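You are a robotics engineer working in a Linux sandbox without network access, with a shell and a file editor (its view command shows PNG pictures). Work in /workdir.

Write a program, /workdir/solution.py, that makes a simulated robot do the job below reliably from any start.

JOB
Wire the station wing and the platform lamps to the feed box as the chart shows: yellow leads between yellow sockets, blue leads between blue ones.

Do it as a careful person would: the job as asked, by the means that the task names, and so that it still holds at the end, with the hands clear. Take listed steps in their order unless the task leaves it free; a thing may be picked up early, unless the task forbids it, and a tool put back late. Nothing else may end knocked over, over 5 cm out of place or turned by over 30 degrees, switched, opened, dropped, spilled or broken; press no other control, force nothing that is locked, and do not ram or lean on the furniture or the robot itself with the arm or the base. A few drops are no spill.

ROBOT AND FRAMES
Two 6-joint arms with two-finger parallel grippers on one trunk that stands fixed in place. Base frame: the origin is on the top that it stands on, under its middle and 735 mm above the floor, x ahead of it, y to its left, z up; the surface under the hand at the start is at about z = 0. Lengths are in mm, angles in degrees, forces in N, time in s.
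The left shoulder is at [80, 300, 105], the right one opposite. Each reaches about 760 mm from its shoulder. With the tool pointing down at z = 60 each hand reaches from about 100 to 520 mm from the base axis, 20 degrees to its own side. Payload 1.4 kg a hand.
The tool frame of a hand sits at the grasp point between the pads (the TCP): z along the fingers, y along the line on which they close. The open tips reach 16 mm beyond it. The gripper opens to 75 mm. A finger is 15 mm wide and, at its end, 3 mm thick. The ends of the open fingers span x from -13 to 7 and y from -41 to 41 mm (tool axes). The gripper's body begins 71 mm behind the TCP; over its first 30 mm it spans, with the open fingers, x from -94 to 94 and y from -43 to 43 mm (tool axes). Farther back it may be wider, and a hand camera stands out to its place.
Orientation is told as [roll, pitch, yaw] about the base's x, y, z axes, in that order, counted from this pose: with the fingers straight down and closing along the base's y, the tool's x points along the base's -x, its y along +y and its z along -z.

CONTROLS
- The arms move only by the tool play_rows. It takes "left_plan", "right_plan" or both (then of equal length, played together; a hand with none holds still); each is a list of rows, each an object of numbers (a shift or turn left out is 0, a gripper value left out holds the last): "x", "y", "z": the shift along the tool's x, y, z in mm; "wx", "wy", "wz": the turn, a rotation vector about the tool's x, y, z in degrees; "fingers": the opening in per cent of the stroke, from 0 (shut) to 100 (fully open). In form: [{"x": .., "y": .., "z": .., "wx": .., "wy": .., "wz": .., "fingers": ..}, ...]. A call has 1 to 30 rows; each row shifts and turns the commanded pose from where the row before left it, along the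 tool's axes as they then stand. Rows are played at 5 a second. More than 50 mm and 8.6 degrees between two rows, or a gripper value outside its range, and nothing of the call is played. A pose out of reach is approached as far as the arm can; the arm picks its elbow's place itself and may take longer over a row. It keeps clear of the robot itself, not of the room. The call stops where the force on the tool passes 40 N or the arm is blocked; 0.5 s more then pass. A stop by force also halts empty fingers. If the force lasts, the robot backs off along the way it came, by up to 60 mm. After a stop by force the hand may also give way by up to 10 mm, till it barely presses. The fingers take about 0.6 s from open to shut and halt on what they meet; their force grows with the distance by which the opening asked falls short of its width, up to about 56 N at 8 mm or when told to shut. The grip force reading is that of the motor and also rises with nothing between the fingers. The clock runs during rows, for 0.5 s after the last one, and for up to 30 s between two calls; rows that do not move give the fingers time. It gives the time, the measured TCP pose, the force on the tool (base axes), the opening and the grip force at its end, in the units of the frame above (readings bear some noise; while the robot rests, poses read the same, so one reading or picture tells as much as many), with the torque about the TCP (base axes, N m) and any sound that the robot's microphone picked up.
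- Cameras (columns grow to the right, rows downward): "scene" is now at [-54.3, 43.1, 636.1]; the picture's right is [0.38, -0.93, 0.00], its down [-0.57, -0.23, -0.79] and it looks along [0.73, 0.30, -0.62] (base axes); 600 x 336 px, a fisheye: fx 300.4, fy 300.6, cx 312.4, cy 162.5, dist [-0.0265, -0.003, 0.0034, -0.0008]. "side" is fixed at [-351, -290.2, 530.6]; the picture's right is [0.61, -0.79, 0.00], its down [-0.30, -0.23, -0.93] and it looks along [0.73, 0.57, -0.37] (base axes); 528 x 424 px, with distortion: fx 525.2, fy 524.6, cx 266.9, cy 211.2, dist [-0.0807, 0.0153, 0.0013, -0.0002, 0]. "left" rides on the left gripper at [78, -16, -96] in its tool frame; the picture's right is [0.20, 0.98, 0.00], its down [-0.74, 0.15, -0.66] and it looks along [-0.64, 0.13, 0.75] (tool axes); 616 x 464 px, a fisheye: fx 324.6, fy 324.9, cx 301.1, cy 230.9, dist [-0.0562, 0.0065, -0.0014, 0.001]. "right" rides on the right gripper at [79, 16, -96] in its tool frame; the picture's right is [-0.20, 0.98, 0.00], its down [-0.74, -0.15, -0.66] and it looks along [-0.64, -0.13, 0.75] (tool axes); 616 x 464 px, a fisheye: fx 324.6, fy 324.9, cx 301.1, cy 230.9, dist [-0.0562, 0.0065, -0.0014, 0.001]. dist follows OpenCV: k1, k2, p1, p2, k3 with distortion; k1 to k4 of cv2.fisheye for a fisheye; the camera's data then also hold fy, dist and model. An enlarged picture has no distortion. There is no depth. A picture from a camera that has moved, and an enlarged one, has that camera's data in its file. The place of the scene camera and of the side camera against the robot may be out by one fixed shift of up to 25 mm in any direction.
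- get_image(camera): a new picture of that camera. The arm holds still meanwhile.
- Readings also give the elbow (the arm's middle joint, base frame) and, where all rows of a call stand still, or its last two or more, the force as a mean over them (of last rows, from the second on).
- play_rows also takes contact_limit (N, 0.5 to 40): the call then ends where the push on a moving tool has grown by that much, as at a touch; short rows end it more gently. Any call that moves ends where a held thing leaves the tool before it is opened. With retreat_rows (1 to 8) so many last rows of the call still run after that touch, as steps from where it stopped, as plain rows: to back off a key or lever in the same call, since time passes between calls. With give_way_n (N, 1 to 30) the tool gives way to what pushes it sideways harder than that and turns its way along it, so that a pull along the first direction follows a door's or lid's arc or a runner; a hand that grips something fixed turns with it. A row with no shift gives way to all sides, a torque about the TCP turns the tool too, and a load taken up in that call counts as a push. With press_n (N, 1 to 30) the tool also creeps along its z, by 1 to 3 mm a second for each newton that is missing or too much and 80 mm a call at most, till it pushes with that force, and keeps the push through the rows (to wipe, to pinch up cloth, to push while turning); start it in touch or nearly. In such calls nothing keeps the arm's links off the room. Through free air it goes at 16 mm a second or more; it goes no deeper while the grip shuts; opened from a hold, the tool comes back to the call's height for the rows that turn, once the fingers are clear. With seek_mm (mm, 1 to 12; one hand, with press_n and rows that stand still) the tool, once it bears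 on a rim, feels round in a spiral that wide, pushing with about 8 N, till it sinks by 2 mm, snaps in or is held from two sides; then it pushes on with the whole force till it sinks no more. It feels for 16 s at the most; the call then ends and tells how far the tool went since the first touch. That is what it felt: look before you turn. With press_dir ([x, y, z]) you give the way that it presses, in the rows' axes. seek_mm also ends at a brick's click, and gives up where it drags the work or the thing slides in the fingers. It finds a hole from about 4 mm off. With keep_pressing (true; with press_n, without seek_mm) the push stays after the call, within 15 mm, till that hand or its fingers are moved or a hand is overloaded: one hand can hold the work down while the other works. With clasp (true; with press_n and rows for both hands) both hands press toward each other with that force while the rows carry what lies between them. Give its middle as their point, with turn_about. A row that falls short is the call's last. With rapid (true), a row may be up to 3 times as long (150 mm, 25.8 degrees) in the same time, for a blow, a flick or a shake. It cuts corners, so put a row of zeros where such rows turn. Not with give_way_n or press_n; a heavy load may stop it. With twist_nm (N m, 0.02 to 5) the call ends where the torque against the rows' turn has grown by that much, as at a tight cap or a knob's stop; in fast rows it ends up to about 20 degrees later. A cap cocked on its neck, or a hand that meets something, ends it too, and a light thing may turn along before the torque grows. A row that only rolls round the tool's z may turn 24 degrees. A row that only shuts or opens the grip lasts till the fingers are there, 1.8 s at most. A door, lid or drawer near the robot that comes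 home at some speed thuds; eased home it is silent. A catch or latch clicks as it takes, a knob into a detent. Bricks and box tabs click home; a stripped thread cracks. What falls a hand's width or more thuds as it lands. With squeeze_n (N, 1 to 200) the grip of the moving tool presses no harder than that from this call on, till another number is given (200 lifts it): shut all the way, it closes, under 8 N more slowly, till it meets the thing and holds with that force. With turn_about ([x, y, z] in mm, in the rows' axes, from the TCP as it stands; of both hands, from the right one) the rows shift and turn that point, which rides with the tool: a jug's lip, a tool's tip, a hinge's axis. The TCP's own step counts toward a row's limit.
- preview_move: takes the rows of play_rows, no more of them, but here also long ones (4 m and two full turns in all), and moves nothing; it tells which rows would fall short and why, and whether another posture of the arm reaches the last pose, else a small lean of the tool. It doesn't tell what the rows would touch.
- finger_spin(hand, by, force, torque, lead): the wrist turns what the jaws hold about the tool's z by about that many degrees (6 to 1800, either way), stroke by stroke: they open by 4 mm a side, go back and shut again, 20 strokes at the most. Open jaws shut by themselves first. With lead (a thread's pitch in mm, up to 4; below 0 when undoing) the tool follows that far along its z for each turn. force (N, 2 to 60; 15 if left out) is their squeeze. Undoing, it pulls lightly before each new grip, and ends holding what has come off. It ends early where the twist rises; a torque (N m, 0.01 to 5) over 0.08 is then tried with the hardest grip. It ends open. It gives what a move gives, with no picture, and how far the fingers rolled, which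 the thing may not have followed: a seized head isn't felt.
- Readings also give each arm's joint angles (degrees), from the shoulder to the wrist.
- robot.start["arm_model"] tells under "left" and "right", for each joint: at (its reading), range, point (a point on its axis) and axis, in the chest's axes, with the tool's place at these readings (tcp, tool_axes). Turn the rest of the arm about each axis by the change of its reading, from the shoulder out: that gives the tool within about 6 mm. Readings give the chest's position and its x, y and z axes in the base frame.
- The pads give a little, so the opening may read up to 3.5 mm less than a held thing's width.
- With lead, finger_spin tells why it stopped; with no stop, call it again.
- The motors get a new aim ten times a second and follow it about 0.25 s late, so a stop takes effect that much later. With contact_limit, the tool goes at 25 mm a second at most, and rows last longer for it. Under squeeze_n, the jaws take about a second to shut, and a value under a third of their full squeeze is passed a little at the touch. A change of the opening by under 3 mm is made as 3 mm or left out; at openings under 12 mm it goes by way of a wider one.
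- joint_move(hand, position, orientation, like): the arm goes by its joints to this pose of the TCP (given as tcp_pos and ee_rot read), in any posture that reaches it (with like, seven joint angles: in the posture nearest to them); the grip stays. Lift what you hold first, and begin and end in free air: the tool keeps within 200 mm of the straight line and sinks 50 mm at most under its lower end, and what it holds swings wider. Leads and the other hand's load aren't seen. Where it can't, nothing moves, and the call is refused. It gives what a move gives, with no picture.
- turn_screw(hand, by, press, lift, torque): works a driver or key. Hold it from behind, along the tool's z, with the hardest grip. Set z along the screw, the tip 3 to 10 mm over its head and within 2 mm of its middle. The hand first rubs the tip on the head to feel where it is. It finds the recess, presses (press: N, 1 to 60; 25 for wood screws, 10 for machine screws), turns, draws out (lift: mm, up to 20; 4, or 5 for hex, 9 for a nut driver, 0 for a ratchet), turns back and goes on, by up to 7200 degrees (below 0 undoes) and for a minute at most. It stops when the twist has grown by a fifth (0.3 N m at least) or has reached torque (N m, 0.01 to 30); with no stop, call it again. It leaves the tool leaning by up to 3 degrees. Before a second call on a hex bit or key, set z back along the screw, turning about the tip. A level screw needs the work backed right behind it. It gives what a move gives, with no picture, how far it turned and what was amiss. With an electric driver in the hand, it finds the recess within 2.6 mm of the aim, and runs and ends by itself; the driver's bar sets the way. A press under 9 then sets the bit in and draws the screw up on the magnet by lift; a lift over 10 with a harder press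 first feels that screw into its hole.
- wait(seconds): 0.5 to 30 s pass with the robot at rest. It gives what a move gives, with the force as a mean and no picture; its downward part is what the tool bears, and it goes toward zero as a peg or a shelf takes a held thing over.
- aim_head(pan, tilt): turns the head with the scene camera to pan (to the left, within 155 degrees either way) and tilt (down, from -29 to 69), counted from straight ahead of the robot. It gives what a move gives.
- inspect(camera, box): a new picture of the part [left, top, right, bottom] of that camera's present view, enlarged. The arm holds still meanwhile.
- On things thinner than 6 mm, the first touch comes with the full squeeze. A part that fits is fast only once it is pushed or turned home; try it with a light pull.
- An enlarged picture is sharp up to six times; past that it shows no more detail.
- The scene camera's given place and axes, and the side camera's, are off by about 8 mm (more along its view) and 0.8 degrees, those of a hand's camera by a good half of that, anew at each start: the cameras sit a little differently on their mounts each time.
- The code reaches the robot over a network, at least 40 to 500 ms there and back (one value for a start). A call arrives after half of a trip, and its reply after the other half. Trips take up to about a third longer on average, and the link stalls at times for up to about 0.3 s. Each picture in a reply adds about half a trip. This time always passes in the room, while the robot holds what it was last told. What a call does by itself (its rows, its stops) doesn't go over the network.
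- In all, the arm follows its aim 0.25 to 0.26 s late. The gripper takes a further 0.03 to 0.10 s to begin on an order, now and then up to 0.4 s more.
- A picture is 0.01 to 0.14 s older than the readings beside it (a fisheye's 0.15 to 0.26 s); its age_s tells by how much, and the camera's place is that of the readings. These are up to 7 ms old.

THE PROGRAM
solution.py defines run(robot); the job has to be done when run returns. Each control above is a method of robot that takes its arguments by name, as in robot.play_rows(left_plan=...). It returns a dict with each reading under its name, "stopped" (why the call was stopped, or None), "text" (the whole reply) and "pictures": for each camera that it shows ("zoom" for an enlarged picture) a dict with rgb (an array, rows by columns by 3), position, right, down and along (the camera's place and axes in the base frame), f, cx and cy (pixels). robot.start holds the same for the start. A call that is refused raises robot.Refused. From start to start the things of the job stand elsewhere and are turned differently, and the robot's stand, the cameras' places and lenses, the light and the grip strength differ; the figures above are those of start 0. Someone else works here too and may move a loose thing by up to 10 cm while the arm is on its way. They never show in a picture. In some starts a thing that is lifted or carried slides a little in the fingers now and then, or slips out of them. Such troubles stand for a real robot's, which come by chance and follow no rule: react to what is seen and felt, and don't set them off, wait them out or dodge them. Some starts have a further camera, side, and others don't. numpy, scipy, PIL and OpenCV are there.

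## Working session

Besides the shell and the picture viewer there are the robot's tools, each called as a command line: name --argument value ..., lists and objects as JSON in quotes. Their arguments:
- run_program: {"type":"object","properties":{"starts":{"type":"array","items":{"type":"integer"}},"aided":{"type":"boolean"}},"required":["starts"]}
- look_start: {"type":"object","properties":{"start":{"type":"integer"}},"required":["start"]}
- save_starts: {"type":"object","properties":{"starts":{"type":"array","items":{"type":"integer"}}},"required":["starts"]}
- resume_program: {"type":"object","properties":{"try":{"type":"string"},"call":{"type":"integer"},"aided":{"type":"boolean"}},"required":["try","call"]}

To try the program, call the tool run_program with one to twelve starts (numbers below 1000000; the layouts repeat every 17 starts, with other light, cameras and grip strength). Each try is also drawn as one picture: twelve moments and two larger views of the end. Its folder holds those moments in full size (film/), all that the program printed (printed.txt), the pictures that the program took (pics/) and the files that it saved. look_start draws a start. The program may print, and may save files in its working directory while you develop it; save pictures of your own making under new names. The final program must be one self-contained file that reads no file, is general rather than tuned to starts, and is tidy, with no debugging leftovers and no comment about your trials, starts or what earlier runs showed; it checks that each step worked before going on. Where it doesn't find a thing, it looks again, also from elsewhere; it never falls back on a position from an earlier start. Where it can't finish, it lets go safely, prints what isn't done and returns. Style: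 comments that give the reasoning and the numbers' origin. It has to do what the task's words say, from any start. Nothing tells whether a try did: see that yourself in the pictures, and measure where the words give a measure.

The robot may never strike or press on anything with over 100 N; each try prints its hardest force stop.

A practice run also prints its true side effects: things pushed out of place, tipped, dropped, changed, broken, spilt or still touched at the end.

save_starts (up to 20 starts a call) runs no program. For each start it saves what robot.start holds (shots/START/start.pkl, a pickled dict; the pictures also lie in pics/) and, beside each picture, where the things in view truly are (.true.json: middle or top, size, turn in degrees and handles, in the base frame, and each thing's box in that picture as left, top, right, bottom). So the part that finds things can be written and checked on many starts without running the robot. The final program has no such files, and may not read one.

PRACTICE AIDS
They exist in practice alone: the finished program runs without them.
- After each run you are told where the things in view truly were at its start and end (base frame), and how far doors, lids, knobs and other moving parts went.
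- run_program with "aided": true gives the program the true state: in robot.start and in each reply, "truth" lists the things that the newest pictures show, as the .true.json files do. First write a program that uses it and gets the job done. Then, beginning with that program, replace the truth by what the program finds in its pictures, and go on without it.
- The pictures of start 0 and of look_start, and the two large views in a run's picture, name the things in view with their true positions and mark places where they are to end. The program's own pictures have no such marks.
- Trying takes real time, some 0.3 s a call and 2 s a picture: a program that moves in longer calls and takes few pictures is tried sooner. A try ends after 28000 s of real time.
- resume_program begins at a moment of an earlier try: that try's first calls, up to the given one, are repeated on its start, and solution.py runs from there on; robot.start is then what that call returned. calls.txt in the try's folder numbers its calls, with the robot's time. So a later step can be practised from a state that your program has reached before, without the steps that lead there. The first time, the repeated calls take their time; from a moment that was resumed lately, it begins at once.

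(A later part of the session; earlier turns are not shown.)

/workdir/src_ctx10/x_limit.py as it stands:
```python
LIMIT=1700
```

```bash
cd /workdir; sed -n 270,521p src/p7_work.py
```

```text
            if self.held is not None:
                self.put_down(self.origin, 0)
        self.let_go()

    def trail(self, side):
        """Lays down a lead that hangs from the fingers anyhow, over the board's left or right `side` (1 or -1). Its plug
        is lifted clear of the arching cords, and then trailed along the table towards the lead's other end."""
        arm, hand, tool = self.arm, self.hand, self.hand.tool()
        _, y, z = tool[:3, 3]
        hand.shift((min(z + 160, 230) - z) * EZ - 20 * EX, 20)
        dump('lifted', hand.picture())
        upright = turn(heading_of(-tool[:3, 0]) * EZ) @ DOWN
        for aside, height in ((0, 190), (50, 90), (100, 45), (120, 30)):
            arm.sweep([hand.corrected(arm.q, hand.tool(), pose(upright, (-150, y - aside * side, height)))], 4, 20)
        dump('laid', hand.picture())
        self.let_go(45)

    def pivot(self, target, colour, tilt):
        """Lays the plug down and leans the hand back to full tilt. The table keeps the plug level, so that
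        it turns between the lightly shut pads and its cord cannot pull it away."""
        arm = self.arm
        self.put_down(target @ inverse(hold(tilt)))
        # Where the hand stopped is where the table is; it aims under that, to keep in touch with 4 N.
        level = apply(self.hand.tool() @ hold(tilt), MIDDLE)[2]
        target = shifted(target, (level - AXIS_HEIGHT - 2 - 4 * self.hand.give()) * EZ)
        say('  down', level - AXIS_HEIGHT, arm.reply['left_contact_force'])
        arm.grip(0, squeeze_n=5)
        arm.follow([self.calibration.joints(target @ inverse(hold(t)))
                    for t in np.linspace(tilt, TILT + 1, int((TILT - tilt) / 3) + 2)[1:]])
        height = apply(self.hand.tool() @ hold(), MIDDLE)[2] - level
        say('  pivoted', difference(self.hand.tool(), target @ inverse(hold()))[:5], round(height, 1), arm.width, arm.reply['left_contact_force'])
        self.hand.sink(max(height, 0) + 3)  # the calibration is 3 mm out between postures that differ so much
        # For a moment the fingers are just loose, so that both they and the plug come down flat on the table.
        arm.release(16)
        self.hand.sink(5)
        self.shut(hold(), colour)

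    def grasp(self, plug, colour, grip):
        self.land(plug, colour, hold(*grip), OPEN)
        self.shut(hold(*grip[:2]), colour)

    def make_ready(self, plug, colour, grip, obstacles, top, anchor, socket, later):
        """Tells whether the plug that was grasped is now held as it must be. If it is meant for `later`, or was
        grasped the wrong way round, it is laid down instead where it will be easy to get."""
        tilt, reverse, _ = grip
        if tilt == TILT and not (reverse or later) and self.sits_well():
            return True
        target = self.free_place(plug, colour, grip, obstacles, top, anchor, socket)
        say('  CLEAR to' if later else '  TURN to' if reverse else '  REGRIP at', apply(target, MIDDLE).round(0), round(heading_of(target[:3, 0])))
        if reverse or later:
            self.put_down(target @ inverse(hold(tilt, reverse)))
            self.let_go()
            return False
        self.pivot(target, colour, tilt)
        if not self.sits_well():
            raise Trouble("the plug does not sit well in the fingers")
        return True


# ---------------------------------------------------------------- plugging in

HOME = 13.0  # a pin that is seen this deep, of its 14 mm, is home


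class Plugger:
    """Puts the held plug into a socket."""

    def __init__(self, picker, socket, colour):
        self.picker, self.hand, self.arm, self.calibration = picker, picker.hand, picker.arm, picker.calibration
        self.socket, self.colour = socket, colour
        self.camera = None  # the camera's pose at the last look
        self.tip = None     # and where the pin's tip was then, counted from the socket

    def upright(self, grip, wish=0):
        """The pose of a plug that is home in the socket, for a hand with this grip that heads as near
        to `wish` as its joints and the neighbouring plugs allow."""
        radial = heading_of(self.socket - self.hand.foot())
        neighbours = skin_of(standing(other) for other in self.hand.taken if (other != self.socket).any())

        def merit(heading):
            tool = standing(self.socket, heading) @ inverse(grip)
            return (min(self.hand.room(tool), 12) * 10 + min(clearance(tool, OPEN, neighbours), 8) * 10
                    - abs(heading - wish) * 0.6 - abs(heading - radial) * 0.5)

        return standing(self.socket, max(range(-45, 46, 5), key=merit))

    def see(self, camera):
        """Measures the camera's pose, which is near `camera`, and the place of the pin's tip. Plug and socket
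        are seen in the same picture, so that the arm's errors play no part."""
        to_tool = inverse(self.calibration.mount())
        points = np.r_[around(camera @ to_tool @ self.picker.held), [self.socket + (0, 12, -4), self.socket - (0, 12, 4)]]
        close, wide = self.hand.enlarged(camera, points), self.hand.picture()
        self.picker.see_held(self.colour, close)
        best = (camera, None, 0, 0)
        for drop in (0, 4, -4, 8):
            best = max(best, track_board([wide], shifted(camera, -drop * EZ)), key=lambda fit: fit[3])
            if best[2] > 0.7:
                break
        camera, _, share, count = track_board([close, wide], best[0], (5, 3, 3))
        say('  socket tip', (apply(camera @ self.picker.seen, PIN * EX) - self.socket).round(1), 'lean', -np.degrees((camera @ self.picker.seen)[:2, 0]).round(1), round(share, 2), count, self.arm.reply['left_contact_force'])
        dump('see', wide, camera=camera)
        if share < 0.4:
            raise Trouble("the socket is not clearly seen")
        self.camera, self.tip = camera, apply(camera @ self.picker.seen, PIN * EX) - self.socket

    def depth(self, before, likely):
        """How deep the pin is in the hole; as `before` if that cannot be seen. A snap tells that it is all but home."""
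        depth = before
        with suppress(Trouble):
            self.see(shifted(self.camera, -(PIN if self.arm.snapped else likely) * EZ - self.tip))
            # Within 12 mm of a socket, only its hole lets the pin go lower than the box's top.
            depth = -self.tip[2] * (np.linalg.norm(self.tip[:2]) < 12)
        return max(depth, 12 * self.arm.snapped)

    def aim(self, home):
        """Brings the pin's tip to 3.5 mm over where it would enter a plug at `home`."""
        hand, goal = self.hand, self.arm.q
        hole = home[:3, 3] - self.socket
        # On the way down the shoulder will lean the plug 2 degrees forward, so it starts leaning back.
        home = home @ pose(place=PIN * EX) @ pose(turn(2 * EY)) @ pose(place=-PIN * EX)
        wide, self.camera, _ = hand.look()
        dump('aim', wide, camera=self.camera)
        self.picker.see_held(self.colour)
        for attempt in range(8):
            if not self.picker.sits_well():
                raise Trouble("the plug has slid in the fingers")
            # The plug's roll about its own axis is of no account.
            axis = self.picker.held[:3, 0]
            up = unit(np.cross(axis, -EY))
            held = pose(np.c_[axis, np.cross(up, axis), up], self.picker.held[:3, 3])
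            wanted = shifted(home, PIN * EZ + (9 if attempt == 0 else 3.5) * hand.rising(home)) @ inverse(held)
            goal = hand.corrected(goal, self.camera @ inverse(self.calibration.mount()), wanted, 1 if attempt < 2 else 0.6)
            before = hand.camera()
            if not hand.arrive(goal, steeply=False):
                raise Trouble("the hand met something over the socket")
            self.see(hand.camera() @ inverse(before) @ self.camera)
            # The hole's funnel takes the pin from 2 mm off.
            if np.linalg.norm(self.tip - hole - self.tip[2] * hand.rising(home)) < 0.7 + 0.2 * attempt and self.tip[2] < 11:
                return
        raise Trouble("the pin does not come to rest over the socket")

    def push(self, force):
        """Presses down on the plug, or pulls if the force is below 0. 25 N would bend the soft wrist by 25 degrees, so
        each joint is commanded ahead of where it is by just its share of a straight force, and by its friction."""
        arm, board = self.arm, self.calibration.board()
        lead = lead_for(arm.q, apply(board, self.socket), -force * board[:3, 2])
        friction = np.sign(force) * np.array([0, LAG_UP[1], LAG_UP[2], -LAG_DOWN[3], 0, 0])
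        commands = np.linspace(arm.command, arm.q + lead + friction, 4)[1:]
        played = arm.reaches(commands) and arm.play(commands, 2)
        say('  press', force, played, (arm.command - arm.q).round(1), (np.array(arm.reply['left_contact_force']) @ board[:3, :3]).round(1))
        return played

    def drive_home(self, depth, forces):
        """Presses with these forces in turn, till the plug is seen to be home; tells how deep it got."""
        first = inverse(tool_at(self.arm.q))
        for force in forces:
            if depth > HOME:
                break
            # If the hand has turned by 7 degrees, the plug is turning in the fingers.
            holding = self.push(force) and np.linalg.norm(turn_of(first @ tool_at(self.arm.q))) < 7
            if self.arm.snapped or depth > 11 or not holding or force == forces[-1]:
                depth = self.depth(depth, max(depth, 9))
            if not holding:
                break
        return depth

    def leave(self):
        """Lets go of the standing plug and draws the fingers straight back."""
        self.arm.release(OPEN)
        self.picker.held = None
        self.hand.shift(-45 * self.hand.tool()[:3, 2], 8)

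    def approach(self, home, from_behind):
        """Brings the pin's tip to 36 mm over the box. Cords that hang in front of the socket would be pushed onto it
        by a plug from the front; so it then passes over their arches, 100 mm high, and comes down behind them."""
        stops = [home[:3, 2] * -12 + height * EZ for height in (120, 85, 50)] if from_behind else [home[:3, 2] * 25 + 50 * EZ]
        way = [self.calibration.joints(shifted(home @ inverse(hold()), stop)) for stop in stops]
        if from_behind:
            way.insert(0, self.calibration.joints(shifted(home @ inverse(hold()), home[:3, 2] * 100 + 120 * EZ)))
        if not (self.hand.travel(way[0]) and self.arm.sweep(way)):
            raise Trouble("the way to the socket is blocked")

    def insert(self, wish, from_behind):
        """Puts the held plug into the socket and lets go of it; tells how deep it stands."""
        arm, hand, home = self.arm, self.hand, self.upright(hold(), wish)
        say('  SOCKET', self.socket[1], round(heading_of(-home[:3, 2])))
        self.approach(home, from_behind)
        aside = np.zeros(3)
        for _ in range(4):
            self.aim(shifted(home, aside))
            arm.snapped = False
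            # The pin slides in freely for 4 mm; if it has not under 8 N, it stands on the rim.
            hand.sink(self.tip[2] + 5)
            self.push(8)
            depth = self.depth(0, 5)
            # Beyond 22 N the wrist trails so far that the robot may take the arm to be blocked.
            depth = self.drive_home(depth, range(10, 23, 2) if depth > 2 else ())
            if depth > 4:
                self.leave()
                say('  INSERTED', arm.snapped, round(depth, 1), arm.reply['t'])
                return depth
            say('  MISSED', self.tip)
            aside = np.clip(aside - 0.3 * self.tip * (1, 1, 0), -1.5, 1.5)
            arm.ease()
            hand.shift(20 * EZ, 5)
        raise Trouble("the pin does not find the hole")

    def pull_out(self):
        """Pulls ever harder, till the hand has risen by more than the pin's length; tells whether it has."""
        self.arm.ease()
        start = self.hand.tool()[2, 3]
        return any(self.push(-force) and self.hand.tool()[2, 3] > start + PIN + 4 for force in range(4, 33, 3))

    def seat(self, depth, last):
        """Pushes home a plug that stands only so deep in the socket; tells how deep it then is, or None if none is there.
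        A steeper grip halves the lever on the wrist, so that it can push harder. If even the `last` push fails,
        a cord lies under the plug or it stands beside the hole; it is then taken off and laid on the table."""
        arm, hand, picker = self.arm, self.hand, self.picker
        for steeper in (26, 21, 16, 10, 0):
            grip = hold() @ pose(place=MIDDLE + 2 * EX) @ pose(turn(steeper * EY)) @ pose(place=-MIDDLE - 2 * EX)
            tool = shifted(self.upright(grip), (PIN - depth) * EZ) @ inverse(grip)
            if hand.room(tool) > 6:
                break
        say('  SEAT', self.socket[1], round(depth, 1), steeper, round(heading_of(tool[:3, 2])))
        arm.grip(OPEN)
        if not hand.travel(self.calibration.joints(shifted(tool, -60 * tool[:3, 2]))):
            raise Trouble("the way to the socket is blocked")
        goal, self.camera = arm.q, hand.look()[1]
        try:
            for back in (25, 0, 0, 0, 0):
                goal = hand.corrected(goal, self.camera @ inverse(self.calibration.mount()), shifted(tool, -back * tool[:3, 2]))
                if not hand.arrive(goal):
                    raise Trouble("the hand met something at the socket")
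                wide, self.camera, _ = hand.look()
                dump('seat', wide, camera=self.camera)
                say('  seat', back, difference(self.camera @ inverse(self.calibration.mount()), tool).round(1))
                if np.linalg.norm((self.camera @ inverse(self.calibration.mount()) - tool)[:3, 3]) < 2:
                    break
            if arm.grip(0) < 7.5:
                return None
            say('  grip', arm.width)
            picker.held, picker.seen, self.tip, arm.snapped = grip, None, -depth * EZ, False
            depth = max(depth, self.drive_home(depth, (6, 10, 14, 17, 20, 23, 26, 29, 32, 35)))
            if last and depth <= HOME and self.pull_out():
                say('  SEAT pulled out', arm.width, arm.reply['t'])
                arm.ease()
                picker.trail(np.sign(self.socket[1]))
                return None
        finally:
            self.leave()
        say('  SEATED', arm.snapped, round(depth, 1), arm.reply['t'])
        return depth
```

```bash
cd /workdir; cat src/p7_xcord.py src/x_common.py src/x_limit.py src/x_resume.py; cat resume.json; cat callat.py
```

```text
# ---------------------------------------------------------------- fetching a plug by its cord
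# A plug that slips from the fingers over the board lands on the boxes or between them at any angle, or hangs
# in the air. It is lifted off by whatever can be got of it or its cord, and laid on the table again.

JAW = 28.0  # 12 mm of play beside a cord, whose place in the air is known to 5 mm


class Fetcher:
    def __init__(self, picker, survey, colour, place):
        self.picker, self.hand, self.arm, self.calibration = picker, picker.hand, picker.arm, picker.calibration
        self.survey, self.colour, self.place = survey, colour, place

    def views(self):
        """Pictures from the hand, with the camera's poses: steep ones from either side, and a low one."""
        hand, middle = self.hand, self.place * (1, 1, 0) + (-25, 0, 20)
        self.arm.grip(75)
        for aside, least in ((-45, 0), (45, 0), (0, 40)):
            # The middle is then 300 mm from the camera, and 22 degrees to the side of the fingers.
            tools = [pose(turn((heading_of(middle - hand.foot()) + aside) * EZ) @ turn(-tilt * EY) @ DOWN, middle)
                     @ pose(place=(34, -12, -182)) for tilt in range(least, 50, 5)]
            tool = next((tool for tool in tools if hand.room(tool) > 6), None)
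            if tool is not None and hand.travel(self.calibration.joints(tool), 60):
                picture, camera, _ = hand.look()
                dump('fish', picture, camera=camera)
                yield picture, camera

    def in_space(self, mask, colour, views):
        """Where the things of this colour are that the head sees in these cells of its map, at 2 mm apart:
        on each line of sight at the height where the hand's pictures have most of that colour."""
        cells, eye = self.survey.top.points[::2, ::2][mask[::2, ::2]], self.survey.camera[:3, 3]
        cells = cells[np.linalg.norm((cells - self.place)[:, :2], axis=1) < 230]
        if not len(cells):
            return cells
        points = cells[:, None] + (eye - cells)[:, None] * (np.arange(-3.6, 124, 2) / (eye[2] - AXIS_HEIGHT))[:, None]
        votes = np.zeros(points.shape[:2])
        for picture, camera in views:
            table = TopView([picture], camera, self.place - 150, self.place + 150).table_hue
            strength = cv2.GaussianBlur(strength_of(hue_of(picture.rgb) - table, colour), (0, 0), 1.2)
            pixels = picture.pixels(camera, points)
            votes += picture.sample(pixels, strength) * picture.shows(pixels)
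        # Neighbours vote together, which outvotes other cords that happen to cross a line of sight.
        near = cdist(cells, cells) < 7
        votes = near @ (votes * (points[..., 2] > height_under(points, BOARD, -2))) / near.sum(1)[:, None]
        return points[np.arange(len(cells)), votes.argmax(1)][votes.max(1) > 1]

    def plug_among(self, own):
        """The middle of the thickest part that is off the table; failing that, the place. Within 10 mm
        a plug has 45 to 70 points, and two cords that cross have up to 38."""
        counts = (cdist(own, own) < 10).sum(1) * (own[:, 2] > 12)
        return own[counts.argmax()] if counts.max(initial=0) > 42 else self.place

    def grips(self, own, foreign, tried):
        """The poses in which the fingers would straddle these points and as few others as can be, with their costs."""
        hand, solid = self.hand, self.hand.obstacles()
        tips = np.array(list(product((7, -8), (-JAW / 2 - 3, 0, JAW / 2 + 3), [16])))
        # The nearer the plug the cord is taken, the less of it is dragged about. So the way from the plug is
        # measured along the cord; a jump across a part that is not seen counts threefold.
        points = np.r_[[self.plug_among(own)], own[np.unique(own // 12, axis=0, return_index=True)[1]]]
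        steps = cdist(points, points)
        ways = dijkstra(np.maximum(steps, 3 * steps - 40), indices=0)
        for point, way in zip(points[1:], ways[1:]):
            near = own[np.linalg.norm(own - point, axis=1) < 14]
            middle = near.mean(0)
            along = np.linalg.svd(near - middle, full_matrices=False)[2][0]
            # A cord has 20 points in these 28 mm.
            cost = 4 * max(16 - len(near), 0) + 0.3 * way + sum(30 for old in tried if np.linalg.norm(old - middle) < 25)
            for heading, tilt in product(range(0, 360, 20), (0, 20, 40)):
                axes = turn(heading * EZ) @ turn(-tilt * EY) @ DOWN
                if len(near) < 8 or abs(along @ axes[:, 1]) > 0.35 or abs(along @ axes[:, 2]) > 0.85:
                    continue
                ends = apply(pose(axes, middle), tips)
                short = max((height_under(ends, BOARD, 2) - ends[:, 2]).max(), 0)
                tool = pose(axes, middle + short * EZ)
                if short < 16 and hand.room(tool) > 3 and hand.room(shifted(tool, 60 * EZ)) > 0:
                    struck, caught = apply(inverse(tool), own), apply(inverse(tool), foreign)
                    caught[:, 1] = np.maximum(np.abs(caught[:, 1]) - JAW / 2, 0)
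                    risk = (outside(struck, JAW) < 2).sum() + 3 * (outside(caught, 0) < 4).sum()
                    leeway = clearance(tool, JAW, solid[solid[:, 2] > middle[2]])
                    yield (cost + risk + 6 * max(4 - leeway, 0) ** 1.5 + short + tilt / 4
                           + 2 * hand.stretch(self.calibration.joints(tool))), tool

    def fetch(self, before, tried):
        """Takes hold of the lead near the place, and lays its plug down in front of the board. Its cord is the one
        of its colour that is not on the map `before`, if there is one. Adds where it took hold to `tried`."""
        arm, hand, top = self.arm, self.hand, self.survey.top
        dump('fish0', self.survey.wide, camera=self.survey.camera, place=self.place, taken=hand.taken, colour=self.colour, before=before and np.packbits(before.colour[self.colour] > 0.3), now={c: np.packbits(s > 0.5) for c, s in top.colour.items()})
        views, masks = list(self.views()), {colour: strength > 0.5 for colour, strength in top.colour.items()}
        # The hand may have brushed the other cords by some mm.
        new = masks[self.colour] & (cv2.dilate(before.colour[self.colour], np.ones((9, 9))) < 0.3 if before else True)
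        own = self.in_space(new, self.colour, views)
        plugged = cdist(own[:, :2], np.reshape(hand.taken, (-1, 3))[:, :2]).min(1, initial=99) < 10
        foreign = np.concatenate([own[plugged], *(self.in_space(mask & ~new, colour, views) for colour, mask in masks.items())])
        own = own[~plugged]
        cost, tool = min(self.grips(own, foreign, tried), key=lambda option: option[0], default=(np.inf, None))
        say('  FETCH', len(own), len(foreign), np.round(cost), tool is not None and (tool[:3, 3].round(0), round(heading_of(-tool[:3, 0])), round(np.degrees(np.arccos(-tool[2, 2])))))
        dump('fish1', self.survey.wide, own=own, foreign=foreign, tool=tool)
        if cost > 200:
            raise Trouble("there is no hold on the cord")
        tried.append(tool[:3, 3])
        arm.grip(JAW)
        self.picker.go_over(tool, 70)
        hand.look()
        hand.shift((tool - hand.tool())[:3, 3] + 10 * hand.rising(tool))
        hand.arrive(raised(self.calibration.joints(tool), 10))
        hand.sink(13)
        say('  at', difference(hand.tool(), tool).round(1), arm.reply['left_contact_force'])
        dump('fished', hand.picture())
        # So light a grip lets a cord that is caught slide, before it pulls a plug out or tears.
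        arm.grip(0, squeeze_n=5)
        say('  grip', arm.width)
        self.picker.trail(np.sign(self.place[1]))
import pickle,os
np.set_printoptions(precision=2,suppress=True,linewidth=200)
LOG=open('log.txt','w'); DUMPS=[0]; META=open('meta.pkl','wb')
def say(*a): print(*a,file=LOG,flush=True)
def dump(tag,p,**extra):
    DUMPS[0]+=1; name=f'd{DUMPS[0]:03d}_{tag}.jpg'
    cv2.imwrite(name,p.rgb[...,::-1].astype(np.uint8),[cv2.IMWRITE_JPEG_QUALITY,95,cv2.IMWRITE_JPEG_SAMPLING_FACTOR,cv2.IMWRITE_JPEG_SAMPLING_FACTOR_444])
    pickle.dump(dict(name=name,tag=tag,focal=p.focal,centre=p.centre,read=p.read,fisheye=p.fisheye,**extra),META); META.flush()
    say('   #',DUMPS[0],tag)
def say_if(c,*a):
    if c: say(*a)
def snapshot(job):
    c=job.hand.calibration
    pickle.dump(dict(name='d000_state',tag='state',t=job.arm.reply['t'],x=c.x,cov=c.covariance,missed=job.missed,leads=[(l.colour,l.handled,[{k:v for k,v in e.__dict__.items() if k!='before'} for e in l.ends]) for l in job.leads]),META); META.flush()
LIMIT=2200
import re, glob, json
from itertools import takewhile
def run(robot):
    cfg = json.load(open('/workdir/resume.json')); t = robot.start['t']
    for d in cfg['runs']:
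        L = open(f'/workdir/runs/{d}/log.txt').read().split('\n')
        at = [i for i, l in enumerate(L) if l.startswith('PLUG') and abs(float(l.split()[-1]) - t) < 0.06]
        if at: break
    at = at[0]; nums = lambda s: [float(v) for v in re.findall(r'-?\d+\.?\d*(?:e-?\d+)?', s)]
    job = Job(robot); job.arm.adrift = True
    b = nums(next(l for l in L if l.startswith('board')))
    job.survey.board = pose(turn(b[3] * EZ), b[:3])
    recs = []
    with open(f'/workdir/runs/{d}/meta.pkl', 'rb') as f:
        while True:
            try: recs.append(pickle.load(f))
            except EOFError: break
    job.survey.camera = next(r['camera'] for r in recs if r['tag'] == 'survey')
    start = dict(robot.start); start['pictures'] = robot.get_image(camera='left')['pictures']; robot.start = start
    job.hand = Hand(robot, job.arm, job.survey.board); job.picker = Picker(job.hand); cal = job.hand.calibration
    snap = [r for r in recs if r['tag'] == 'state' and abs(r['t'] - t) < 0.06]
    if snap:
        cal.x, cal.covariance, job.missed = snap[-1]['x'], snap[-1]['cov'], snap[-1]['missed']
        for colour, handled, ends in snap[-1]['leads']:
            lead = Lead.__new__(Lead); lead.colour, lead.handled, lead.ends = colour, handled, []
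            for e in ends:
                end = End(e['plug'], e['pair'], colour); end.__dict__.update(e); lead.ends.append(end)
            job.leads.append(lead)
    else:
        k = next(i for i, l in enumerate(L) if l.startswith('cal'))
        cal.x = np.array(nums(' '.join(L[k:k + 3]).split(']')[0])); cal.covariance *= 0.05
        for colour in OUTSIDE:
            for pairs in CHART:
                lead = Lead.__new__(Lead); lead.colour, lead.handled, lead.ends = colour, False, []
                for pair in pairs:
                    later = [l for l in L[at:] if l.startswith(f'PLUG {colour} {pair} [')]
                    v = nums(later[0]) if later else [0, 0, 0, 0]
                    end = End(lying(np.array(v[:3]), v[3]), pair, colour)
                    if not later: end.depth, end.stands = 13.8, True
                    lead.ends.append(end)
                job.leads.append(lead)
    for lead, end in job.ends():
        went = [i for i, l in enumerate(L[:at]) if l.startswith(f'PLUG {lead.colour} {end.pair} [') and any(x.startswith('  SOCKET') for x in takewhile(lambda x: not x.startswith('PLUG'), L[i + 1:]))]
        if went:
            n = [l.split()[1] for l in L[:went[-1]] if l.endswith(' survey')][-1]; r = next(r for r in recs if r['name'] == f'd{int(n):03d}_survey.jpg')
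            p = Picture.__new__(Picture); p.rgb = cv2.imread(f'/workdir/runs/{d}/' + r['name'])[..., ::-1].astype(np.float32)
            p.size, p.read, p.focal, p.centre, p.fisheye = np.array(p.rgb.shape[1::-1]), r['read'], r['focal'], r['centre'], r['fisheye']
            end.before = TopView([p], r['camera'], *Survey.AREA); end.lost = end.depth == 0
    steps, choose = [cfg['steps']], job.choose
    class Done(Exception): pass
    def limited():
        steps[0] -= 1
        if steps[0] < 0: raise Done
        return choose()
    job.choose = limited
    exec(cfg.get('code', ''), globals(), dict(job=job))
    with suppress(Done): job.work()
    say('FINAL', [(end.pair[:1] + lead.colour[0], round(float(end.depth or 0), 1)) for lead, end in job.ends()])
{"runs":["035_start136","035_start148","035_start139","035_start137"],"steps":2}
import sys
# callat.py RUN_startK : call number of each PLUG line
d='runs/'+sys.argv[1]; C=[l.split() for l in open(d+'/calls.txt')]
for l in open(d+'/log.txt'):
    if l.startswith('PLUG') and (len(sys.argv)<3 or sys.argv[2] in l):
        t=float(l.split()[-1]); print([c[0] for c in C if abs(float(c[1])-t)<0.051 and c[3] in('play_rows','joint_move')],l.strip())
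```

```bash
cd /workdir; cat src/p1_geometry.py src/p2_board.py
```

```text
from contextlib import suppress
from functools import lru_cache, partial
from itertools import islice, permutations, product

import cv2
import numpy as np
from scipy.ndimage import gaussian_filter1d
from scipy.sparse.csgraph import dijkstra
from scipy.spatial import ConvexHull
from scipy.spatial.distance import cdist


class Trouble(Exception):
    """A step did not work; the hand lets go, and the job goes on from a new look."""


# ---------------------------------------------------------------- geometry
# Lengths are in mm and angles in degrees; a pose is a 4 x 4 matrix.

EX, EY, EZ = np.eye(3)
DOWN = np.diag([-1.0, 1.0, -1.0])  # the tool's axes at roll = pitch = yaw = 0


def unit(v):
    v = np.asarray(v, float)
    return v / np.maximum(np.linalg.norm(v, axis=-1, keepdims=True), 1e-12)


def turn(vector):
    """The rotation matrix of a rotation vector."""
    return cv2.Rodrigues(np.radians(np.asarray(vector, float)))[0]


def turn_of(matrix):
    """The rotation vector of a rotation matrix (of less than half a turn)."""
    m = matrix[:3, :3]
    sine = np.array([m[2, 1] - m[1, 2], m[0, 2] - m[2, 0], m[1, 0] - m[0, 1]]) / 2
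    return unit(sine) * np.degrees(np.arctan2(np.linalg.norm(sine), (np.trace(m) - 1) / 2))


def pose(axes=np.eye(3), place=(0, 0, 0)):
    out = np.eye(4)
    out[:3, :3], out[:3, 3] = axes, place
    return out


def inverse(p):
    return pose(p[:3, :3].T, -p[:3, :3].T @ p[:3, 3])


def apply(p, points):
    return np.asarray(points, float) @ p[:3, :3].T + p[:3, 3]


def shifted(p, by):
    return pose(p[:3, :3], p[:3, 3] + by)


def nudged(p, by):
    """The pose turned about its own origin by by[:3] and shifted by by[3:]."""
    return pose(turn(by[:3]) @ p[:3, :3], p[:3, 3] + by[3:])


def difference(a, b):
    """What nudges pose b onto pose a."""
    return np.r_[turn_of(a[:3, :3] @ b[:3, :3].T), a[:3, 3] - b[:3, 3]]


def heading_of(v):
    return np.degrees(np.arctan2(v[1], v[0]))


def towards(heading):
    return np.array([np.cos(np.radians(heading)), np.sin(np.radians(heading)), 0.0])


def wrapped(angle):
    return (angle + 180) % 360 - 180


def jacobian(function, x, step=1e-3):
    value = function(x)
    return value, np.stack([(function(x + d * step) - value) / step for d in np.eye(len(x))], -1)


class Picture:
    """A picture with its lens. `read` is the camera's pose as the robot reports it."""

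    def __init__(self, data):
        self.rgb = data["rgb"].astype(np.float32)
        self.size = np.array(self.rgb.shape[1::-1])
        u, _, v = np.linalg.svd(np.array([data["right"], data["down"], data["along"]], float).T)
        self.read = pose(u @ v, data["position"])
        self.focal = np.array([data["f"], data.get("fy", data["f"])])
        self.centre = np.array([data["cx"], data["cy"]])
        self.fisheye = data["dist"] if data.get("model") == "fisheye" else None

    def _stretch(self, angle):
        k, a2 = self.fisheye, angle * angle
        return 1 + a2 * (k[0] + a2 * (k[1] + a2 * (k[2] + a2 * k[3])))

    def pixels(self, camera, points):
        """Where the points appear if the camera has this pose."""
        p = (np.asarray(points, float) - camera[:3, 3]) @ camera[:3, :3]
        if self.fisheye is None:
            scale = 1 / np.maximum(p[..., 2], 1e-3)
        else:
            radius = np.hypot(p[..., 0], p[..., 1]) + 1e-9
            angle = np.arctan2(radius, p[..., 2])
            scale = angle * self._stretch(angle) / radius
        return p[..., :2] * scale[..., None] * self.focal + self.centre

    def rays(self, camera, pixels):
        p = (np.asarray(pixels, float) - self.centre) / self.focal
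        if self.fisheye is None:
            local = unit(np.concatenate([p, np.ones_like(p[..., :1])], -1))
        else:
            angle = bent = np.linalg.norm(p, axis=-1, keepdims=True)
            for _ in range(8):
                angle = bent / self._stretch(angle)
            local = np.concatenate([unit(p) * np.sin(angle), np.cos(angle)], -1)
        return local @ camera[:3, :3].T

    def shows(self, pixels, border=3):
        return ((pixels > border) & (pixels < self.size - 1 - border)).all(-1)

    def sample(self, pixels, image=None):
        """The colours at a two-dimensional array of pixel places."""
        grid = np.clip(pixels, -10, 10000).astype(np.float32)
        return cv2.remap(self.rgb if image is None else image, grid[..., 0], grid[..., 1],
                         cv2.INTER_LINEAR, borderMode=cv2.BORDER_REPLICATE)

    def box(self, camera, points, least=50):
        """The part of this picture around the points, as `inspect` wants it."""
        p = self.pixels(camera, points).reshape(-1, 2)
        half = np.minimum(np.maximum((p.max(0) - p.min(0)) / 2, least), self.size / 2)
        middle = np.clip((p.max(0) + p.min(0)) / 2, half, self.size - half)
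        return [int(v) for v in np.r_[middle - half, middle + half]]


# ---------------------------------------------------------------- the board
# All work is planned in the board's frame: x to the board's back, y to its left, z up,
# the origin on the table under the middle of the feed box's socket strip.
# The sizes were measured on enlarged pictures of the board.

PITCH, RING, TOP, DECK = 34.0, 8.15, 40.0, 8.05
FRONT, BACK, EDGE, END = -20.1, 26.1, -24.1, 309.0
STRIP, SMALL = 116.0, 38.05
PAIRS = {"STATION WING": 214.8, "LAMPS": 77.95, "TRACK": 0.0, "WING": -77.95, "PLATFORM": -214.8}
RED, GREEN, BLUE = np.eye(3)


def socket_place(pair, colour):
    """In each pair the yellow (+) socket is the left one."""
    return np.array([0, PAIRS[pair] + (PITCH if colour == "yellow" else -PITCH) / 2, TOP])


def socket_boxes():
    return [((FRONT, PAIRS[pair] - half, DECK), (BACK, PAIRS[pair] + half, TOP))
            for pair, half in (("STATION WING", SMALL), ("TRACK", STRIP), ("PLATFORM", SMALL))]


SOLIDS = np.array(socket_boxes() + [
    ((28, -59, 8), (101, 59, 50)),       # the feed box's case
    ((43, 182, 8), (123, 291, 110)),     # the station
    ((48, -299, 8), (105, -129, 19)),    # the platform
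])
BOARD = np.concatenate([SOLIDS, [((EDGE, -END, 0), (135, END, DECK))]])
LAMPS = ((70, -290, 0), (88, -140, 75))
BACKDROP = ((135, -330, 0), (400, 330, 290))  # the chart leans behind the board


def height_under(points, blocks, margin=0):
    """The top of the highest block within `margin` of each point; the table is at 0."""
    p = np.asarray(points)[..., None, :2]
    over = ((p > blocks[:, 0, :2] - margin) & (p < blocks[:, 1, :2] + margin)).all(-1)
    return (over * blocks[:, 1, 2]).max(-1)


class Edges:
    """Points on a thing's edges, each with the edge's direction, the direction that leads
    out of the thing, and the mix of colour channels that rises on the way out.
    A crease has no way out (0, 0, 0): there the mix may rise or fall."""

    def __init__(self, rows):
        self.points, self.along, self.out, self.mix = np.array(rows, float).reshape(-1, 4, 3).transpose(1, 0, 2)

    def part(self, keep):
        return Edges(np.stack([self.points, self.along, self.out, self.mix], 1)[keep])

    def in_picture(self, picture, camera):
        """The edge points' pixels and the outward normals there."""
        at = picture.pixels(camera, self.points)
        along = picture.pixels(camera, self.points + 0.05 * self.along) - at
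        normal = unit(along[:, ::-1] * [-1, 1])
        out = picture.pixels(camera, self.points + 0.05 * self.out) - at
        return at, normal * np.where((out * normal).sum(1) < 0, -1, 1)[:, None]

    def find(self, picture, camera, reach):
        """Looks across each edge, up to `reach` pixels, for the step in colour that belongs to it.
        Gives the steps' pixels, the normals, which points are in view and which have a step."""
        at, normal = self.in_picture(picture, camera)
        steps = np.arange(-reach - 3, reach + 4)
        line = at[:, None] + normal[:, None] * steps[:, None]
        aside = (normal[:, ::-1] * [-1.5, 1.5])[:, None]
        colours = sum(picture.sample(line + k * aside) for k in (-1, 0, 1)) / 3
        slope = gaussian_filter1d((colours * self.mix[:, None]).sum(-1), 1.0, axis=1, order=1)[:, 2:-2]
        slope = np.where(self.out.any(1)[:, None], slope, np.abs(slope))
        before, here, after = slope[:, :-2], slope[:, 1:-1], slope[:, 2:]
        steps = steps[3:-3]
        # The cameras' grain makes slopes of up to about 2 levels a pixel. Near steps are preferred.
        merit = np.where((here >= before) & (here > after) & (here > 2.5),
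                         np.sqrt(np.abs(here)) / (1 + (steps / (0.6 * reach)) ** 2), 0)
        best = np.arange(len(at)), merit.argmax(1)
        bend = np.minimum(before[best] - 2 * here[best] + after[best], -1e-6)
        offset = steps[best[1]] + np.clip((before[best] - after[best]) / (2 * bend), -1, 1)
        in_view = picture.shows(at)
        return at + normal * offset[:, None], normal, in_view, in_view & (merit[best] > 0)


def edge_line(a, b, out, mix, count):
    a, b = np.array(a, float), np.array(b, float)
    return [(a + (b - a) * s, unit(b - a), out, mix) for s in np.linspace(0.08, 0.92, count)]


def board_edges(eye):
    """The edges of the white boxes, the socket rings and the board that can be seen from `eye`.
    White has more blue than anything around it, but a blue ring stands out in red."""
    rows = edge_line((EDGE, -END, -0.8), (EDGE, END, -0.8), -EZ, BLUE, 60)  # with its shadow
    for (x0, y0, z0), (x1, y1, z1) in socket_boxes():
        count = int(8 + (y1 - y0) / 7)
        for x, z, out in ((x0, z1, -EX), (x1, z1, EX), (x0, z0, -EZ)):
            rows += edge_line((x, y0, z), (x, y1, z), out, -BLUE, count)
        for y, out in ((y0, -EY), (y1, EY)):
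            rows += edge_line((x0, y, z1), (x1, y, z1), out, -BLUE, 8)
            if out[1] * (eye[1] - y) > 0:
                rows += edge_line((x0, y, z0), (x1, y, z0), -EZ, -BLUE, 6)
                rows += edge_line((x1, y, z0), (x1, y, z1), EX, -BLUE, 6)
            else:
                rows += edge_line((x0, y, z0), (x0, y, z1), out, -BLUE, 8)
    for pair in PAIRS:
        for colour, mix in (("yellow", BLUE), ("blue", RED)):
            rows += [(socket_place(pair, colour) + RING * towards(a), towards(a + 90), towards(a), mix)
                     for a in np.arange(0, 360, 22.5)]
    edges = Edges(rows)
    return edges.part(~hidden(edges.points, eye))


def hidden(points, eye):
    """Which points have one of the board's solids between them and the eye."""
    sight = eye - points + 1e-9
    a, b = (SOLIDS[:, None, 0] + 0.4 - points) / sight, (SOLIDS[:, None, 1] - 0.4 - points) / sight
    enter, leave = np.minimum(a, b).max(-1), np.maximum(a, b).min(-1)
    return ((leave > enter) & (leave > 0) & (enter < 1)).any(0)


def fit_edges(pictures, edges_from, camera_at, spread, reaches):
    """Finds the parameters x, near 0 within `spread`, at which a thing's edges lie on the pictures'.
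    camera_at(x) is the camera's pose in the thing's frame; edges_from(eye) gives the edges.
    Gives x, the information that the pictures hold on x, and the share and number of edges that fit."""
    x, prior = np.zeros(len(spread)), np.diag(1 / np.square(spread, dtype=float))
    for reach in reaches:
        camera = camera_at(x)
        edges = edges_from(camera[:3, 3])
        if not len(edges.points):
            return x, 0 * prior, 0, 0
        matches, in_view = [], 0
        for picture in pictures:
            found, normal, seen, good = edges.find(picture, camera, reach)
            matches.append((picture, edges.points[good], found[good], normal[good]))
            in_view += seen.sum()

        def misses(x):
            camera = camera_at(x)
            return np.concatenate([((p.pixels(camera, points) - found) * normal).sum(1)
                                   for p, points, found, normal in matches])

        scale = max(reach / 4, 0.5)
        for power in (1, 1, 2, 2):
            miss, slope = jacobian(misses, x)
            # Wrong matches lose their weight. Neighbours err alike, so four count as one.
            weight = (1 + (miss / scale) ** 2) ** -power / (4 * scale ** 2)
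            information = slope.T @ (slope * weight[:, None])
            x = x - np.linalg.solve(information + prior, slope.T @ (weight * miss) + prior @ x)
    fitting = (np.abs(misses(x)) < 1.2).sum()
    return x, information, fitting / max(in_view, 1), fitting


def sweep_camera(picture, camera, span):
    """Turns the camera by up to `span` to where the board's edges lie best on the picture's."""
    edges = board_edges(camera[:3, 3])
    at, normal = edges.in_picture(picture, camera)
    near = picture.shows(at, -40)
    at, normal, mix = at[near], normal[near], edges.mix[near]
    soft = cv2.GaussianBlur(picture.rgb, (0, 0), 2)
    slopes = np.pad(np.stack([cv2.Sobel(soft, -1, 1, 0), cv2.Sobel(soft, -1, 0, 1)], 2) / 8,
                    ((1, 1), (1, 1), (0, 0), (0, 0)))
    weights = (normal[:, :, None] * mix[:, None]).astype(np.float32)
    rays = picture.rays(np.eye(4), at)
    best = (-1, camera)
    for roll in np.arange(-4.5, 4.6, 1.5):
        for pan in np.arange(-span, span + 0.1, 0.6):
            turns = np.array([turn((tilt, pan, roll)) for tilt in np.arange(-span, span + 0.1, 0.6)])
            place = np.clip(np.round(picture.pixels(np.eye(4), rays @ turns)).astype(int) + 1, 0, picture.size + 1)
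            score = np.clip((slopes[place[..., 1], place[..., 0]] * weights).sum((2, 3)), 0, 6).sum(1)
            if score.max() > best[0]:
                best = (score.max(), camera @ pose(turns[score.argmax()]))
    return best[1]


def track_board(pictures, camera, reaches=(12, 8, 5, 3, 3)):
    """The pose of a camera that is roughly at `camera`, from its pictures of the board."""
    x, information, share, count = fit_edges(pictures, board_edges, lambda x: nudged(camera, x),
                                             (3, 3, 3, 15, 15, 15), reaches)
    return nudged(camera, x), information, share, count


def hue_of(colours):
    """Green against blue: about 0.95 above the table's on yellow and as much below it on blue,
    0.2 above on the wooden board and 0.35 below on white and grey, whatever the light."""
    return np.log((colours[..., 1] + 6) / (colours[..., 2] + 6))


def board_guesses(picture):
    """Poses in the base frame at which the board's eight yellow and blue rings meet spots
    of those colours, best first."""
    cell, low = 2.0, np.array([0.0, -600.0])
    x, y = np.meshgrid(np.arange(low[0], 900, cell), np.arange(low[1], 1000, cell))
    hue = hue_of(picture.sample(picture.pixels(picture.read, np.stack([x, y, np.full(x.shape, TOP)], -1))))
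    spot = cv2.GaussianBlur(hue, (0, 0), 1.5) - cv2.GaussianBlur(hue, (0, 0), 6)
    # The camera may be out by 25 mm in 600, which moves the outer rings by a ring's radius.
    spots = {colour: cv2.blur(cv2.dilate(np.clip(sign * spot, 0, 0.25), np.ones((5, 5))), (3, 3))
             for colour, sign in (("yellow", 1), ("blue", -1))}
    guesses = []
    for heading in np.arange(-120, 120, 1.0):
        score = sum(np.roll(spots[colour], -np.round(socket_place(pair, colour)[1] * towards(heading + 90)[1::-1] / cell)
                            .astype(int), (0, 1)) for pair in PAIRS if pair != "TRACK" for colour in spots)
        best = np.unravel_index(score.argmax(), score.shape)
        guesses.append((score[best], pose(turn(heading * EZ), (x[best], y[best], 0))))
    kept = []
    for _, guess in sorted(guesses, key=lambda g: -g[0]):
        if all(np.abs(difference(guess, other)).max() > 12 for other in kept):
            kept.append(guess)
    return kept[:3]
```

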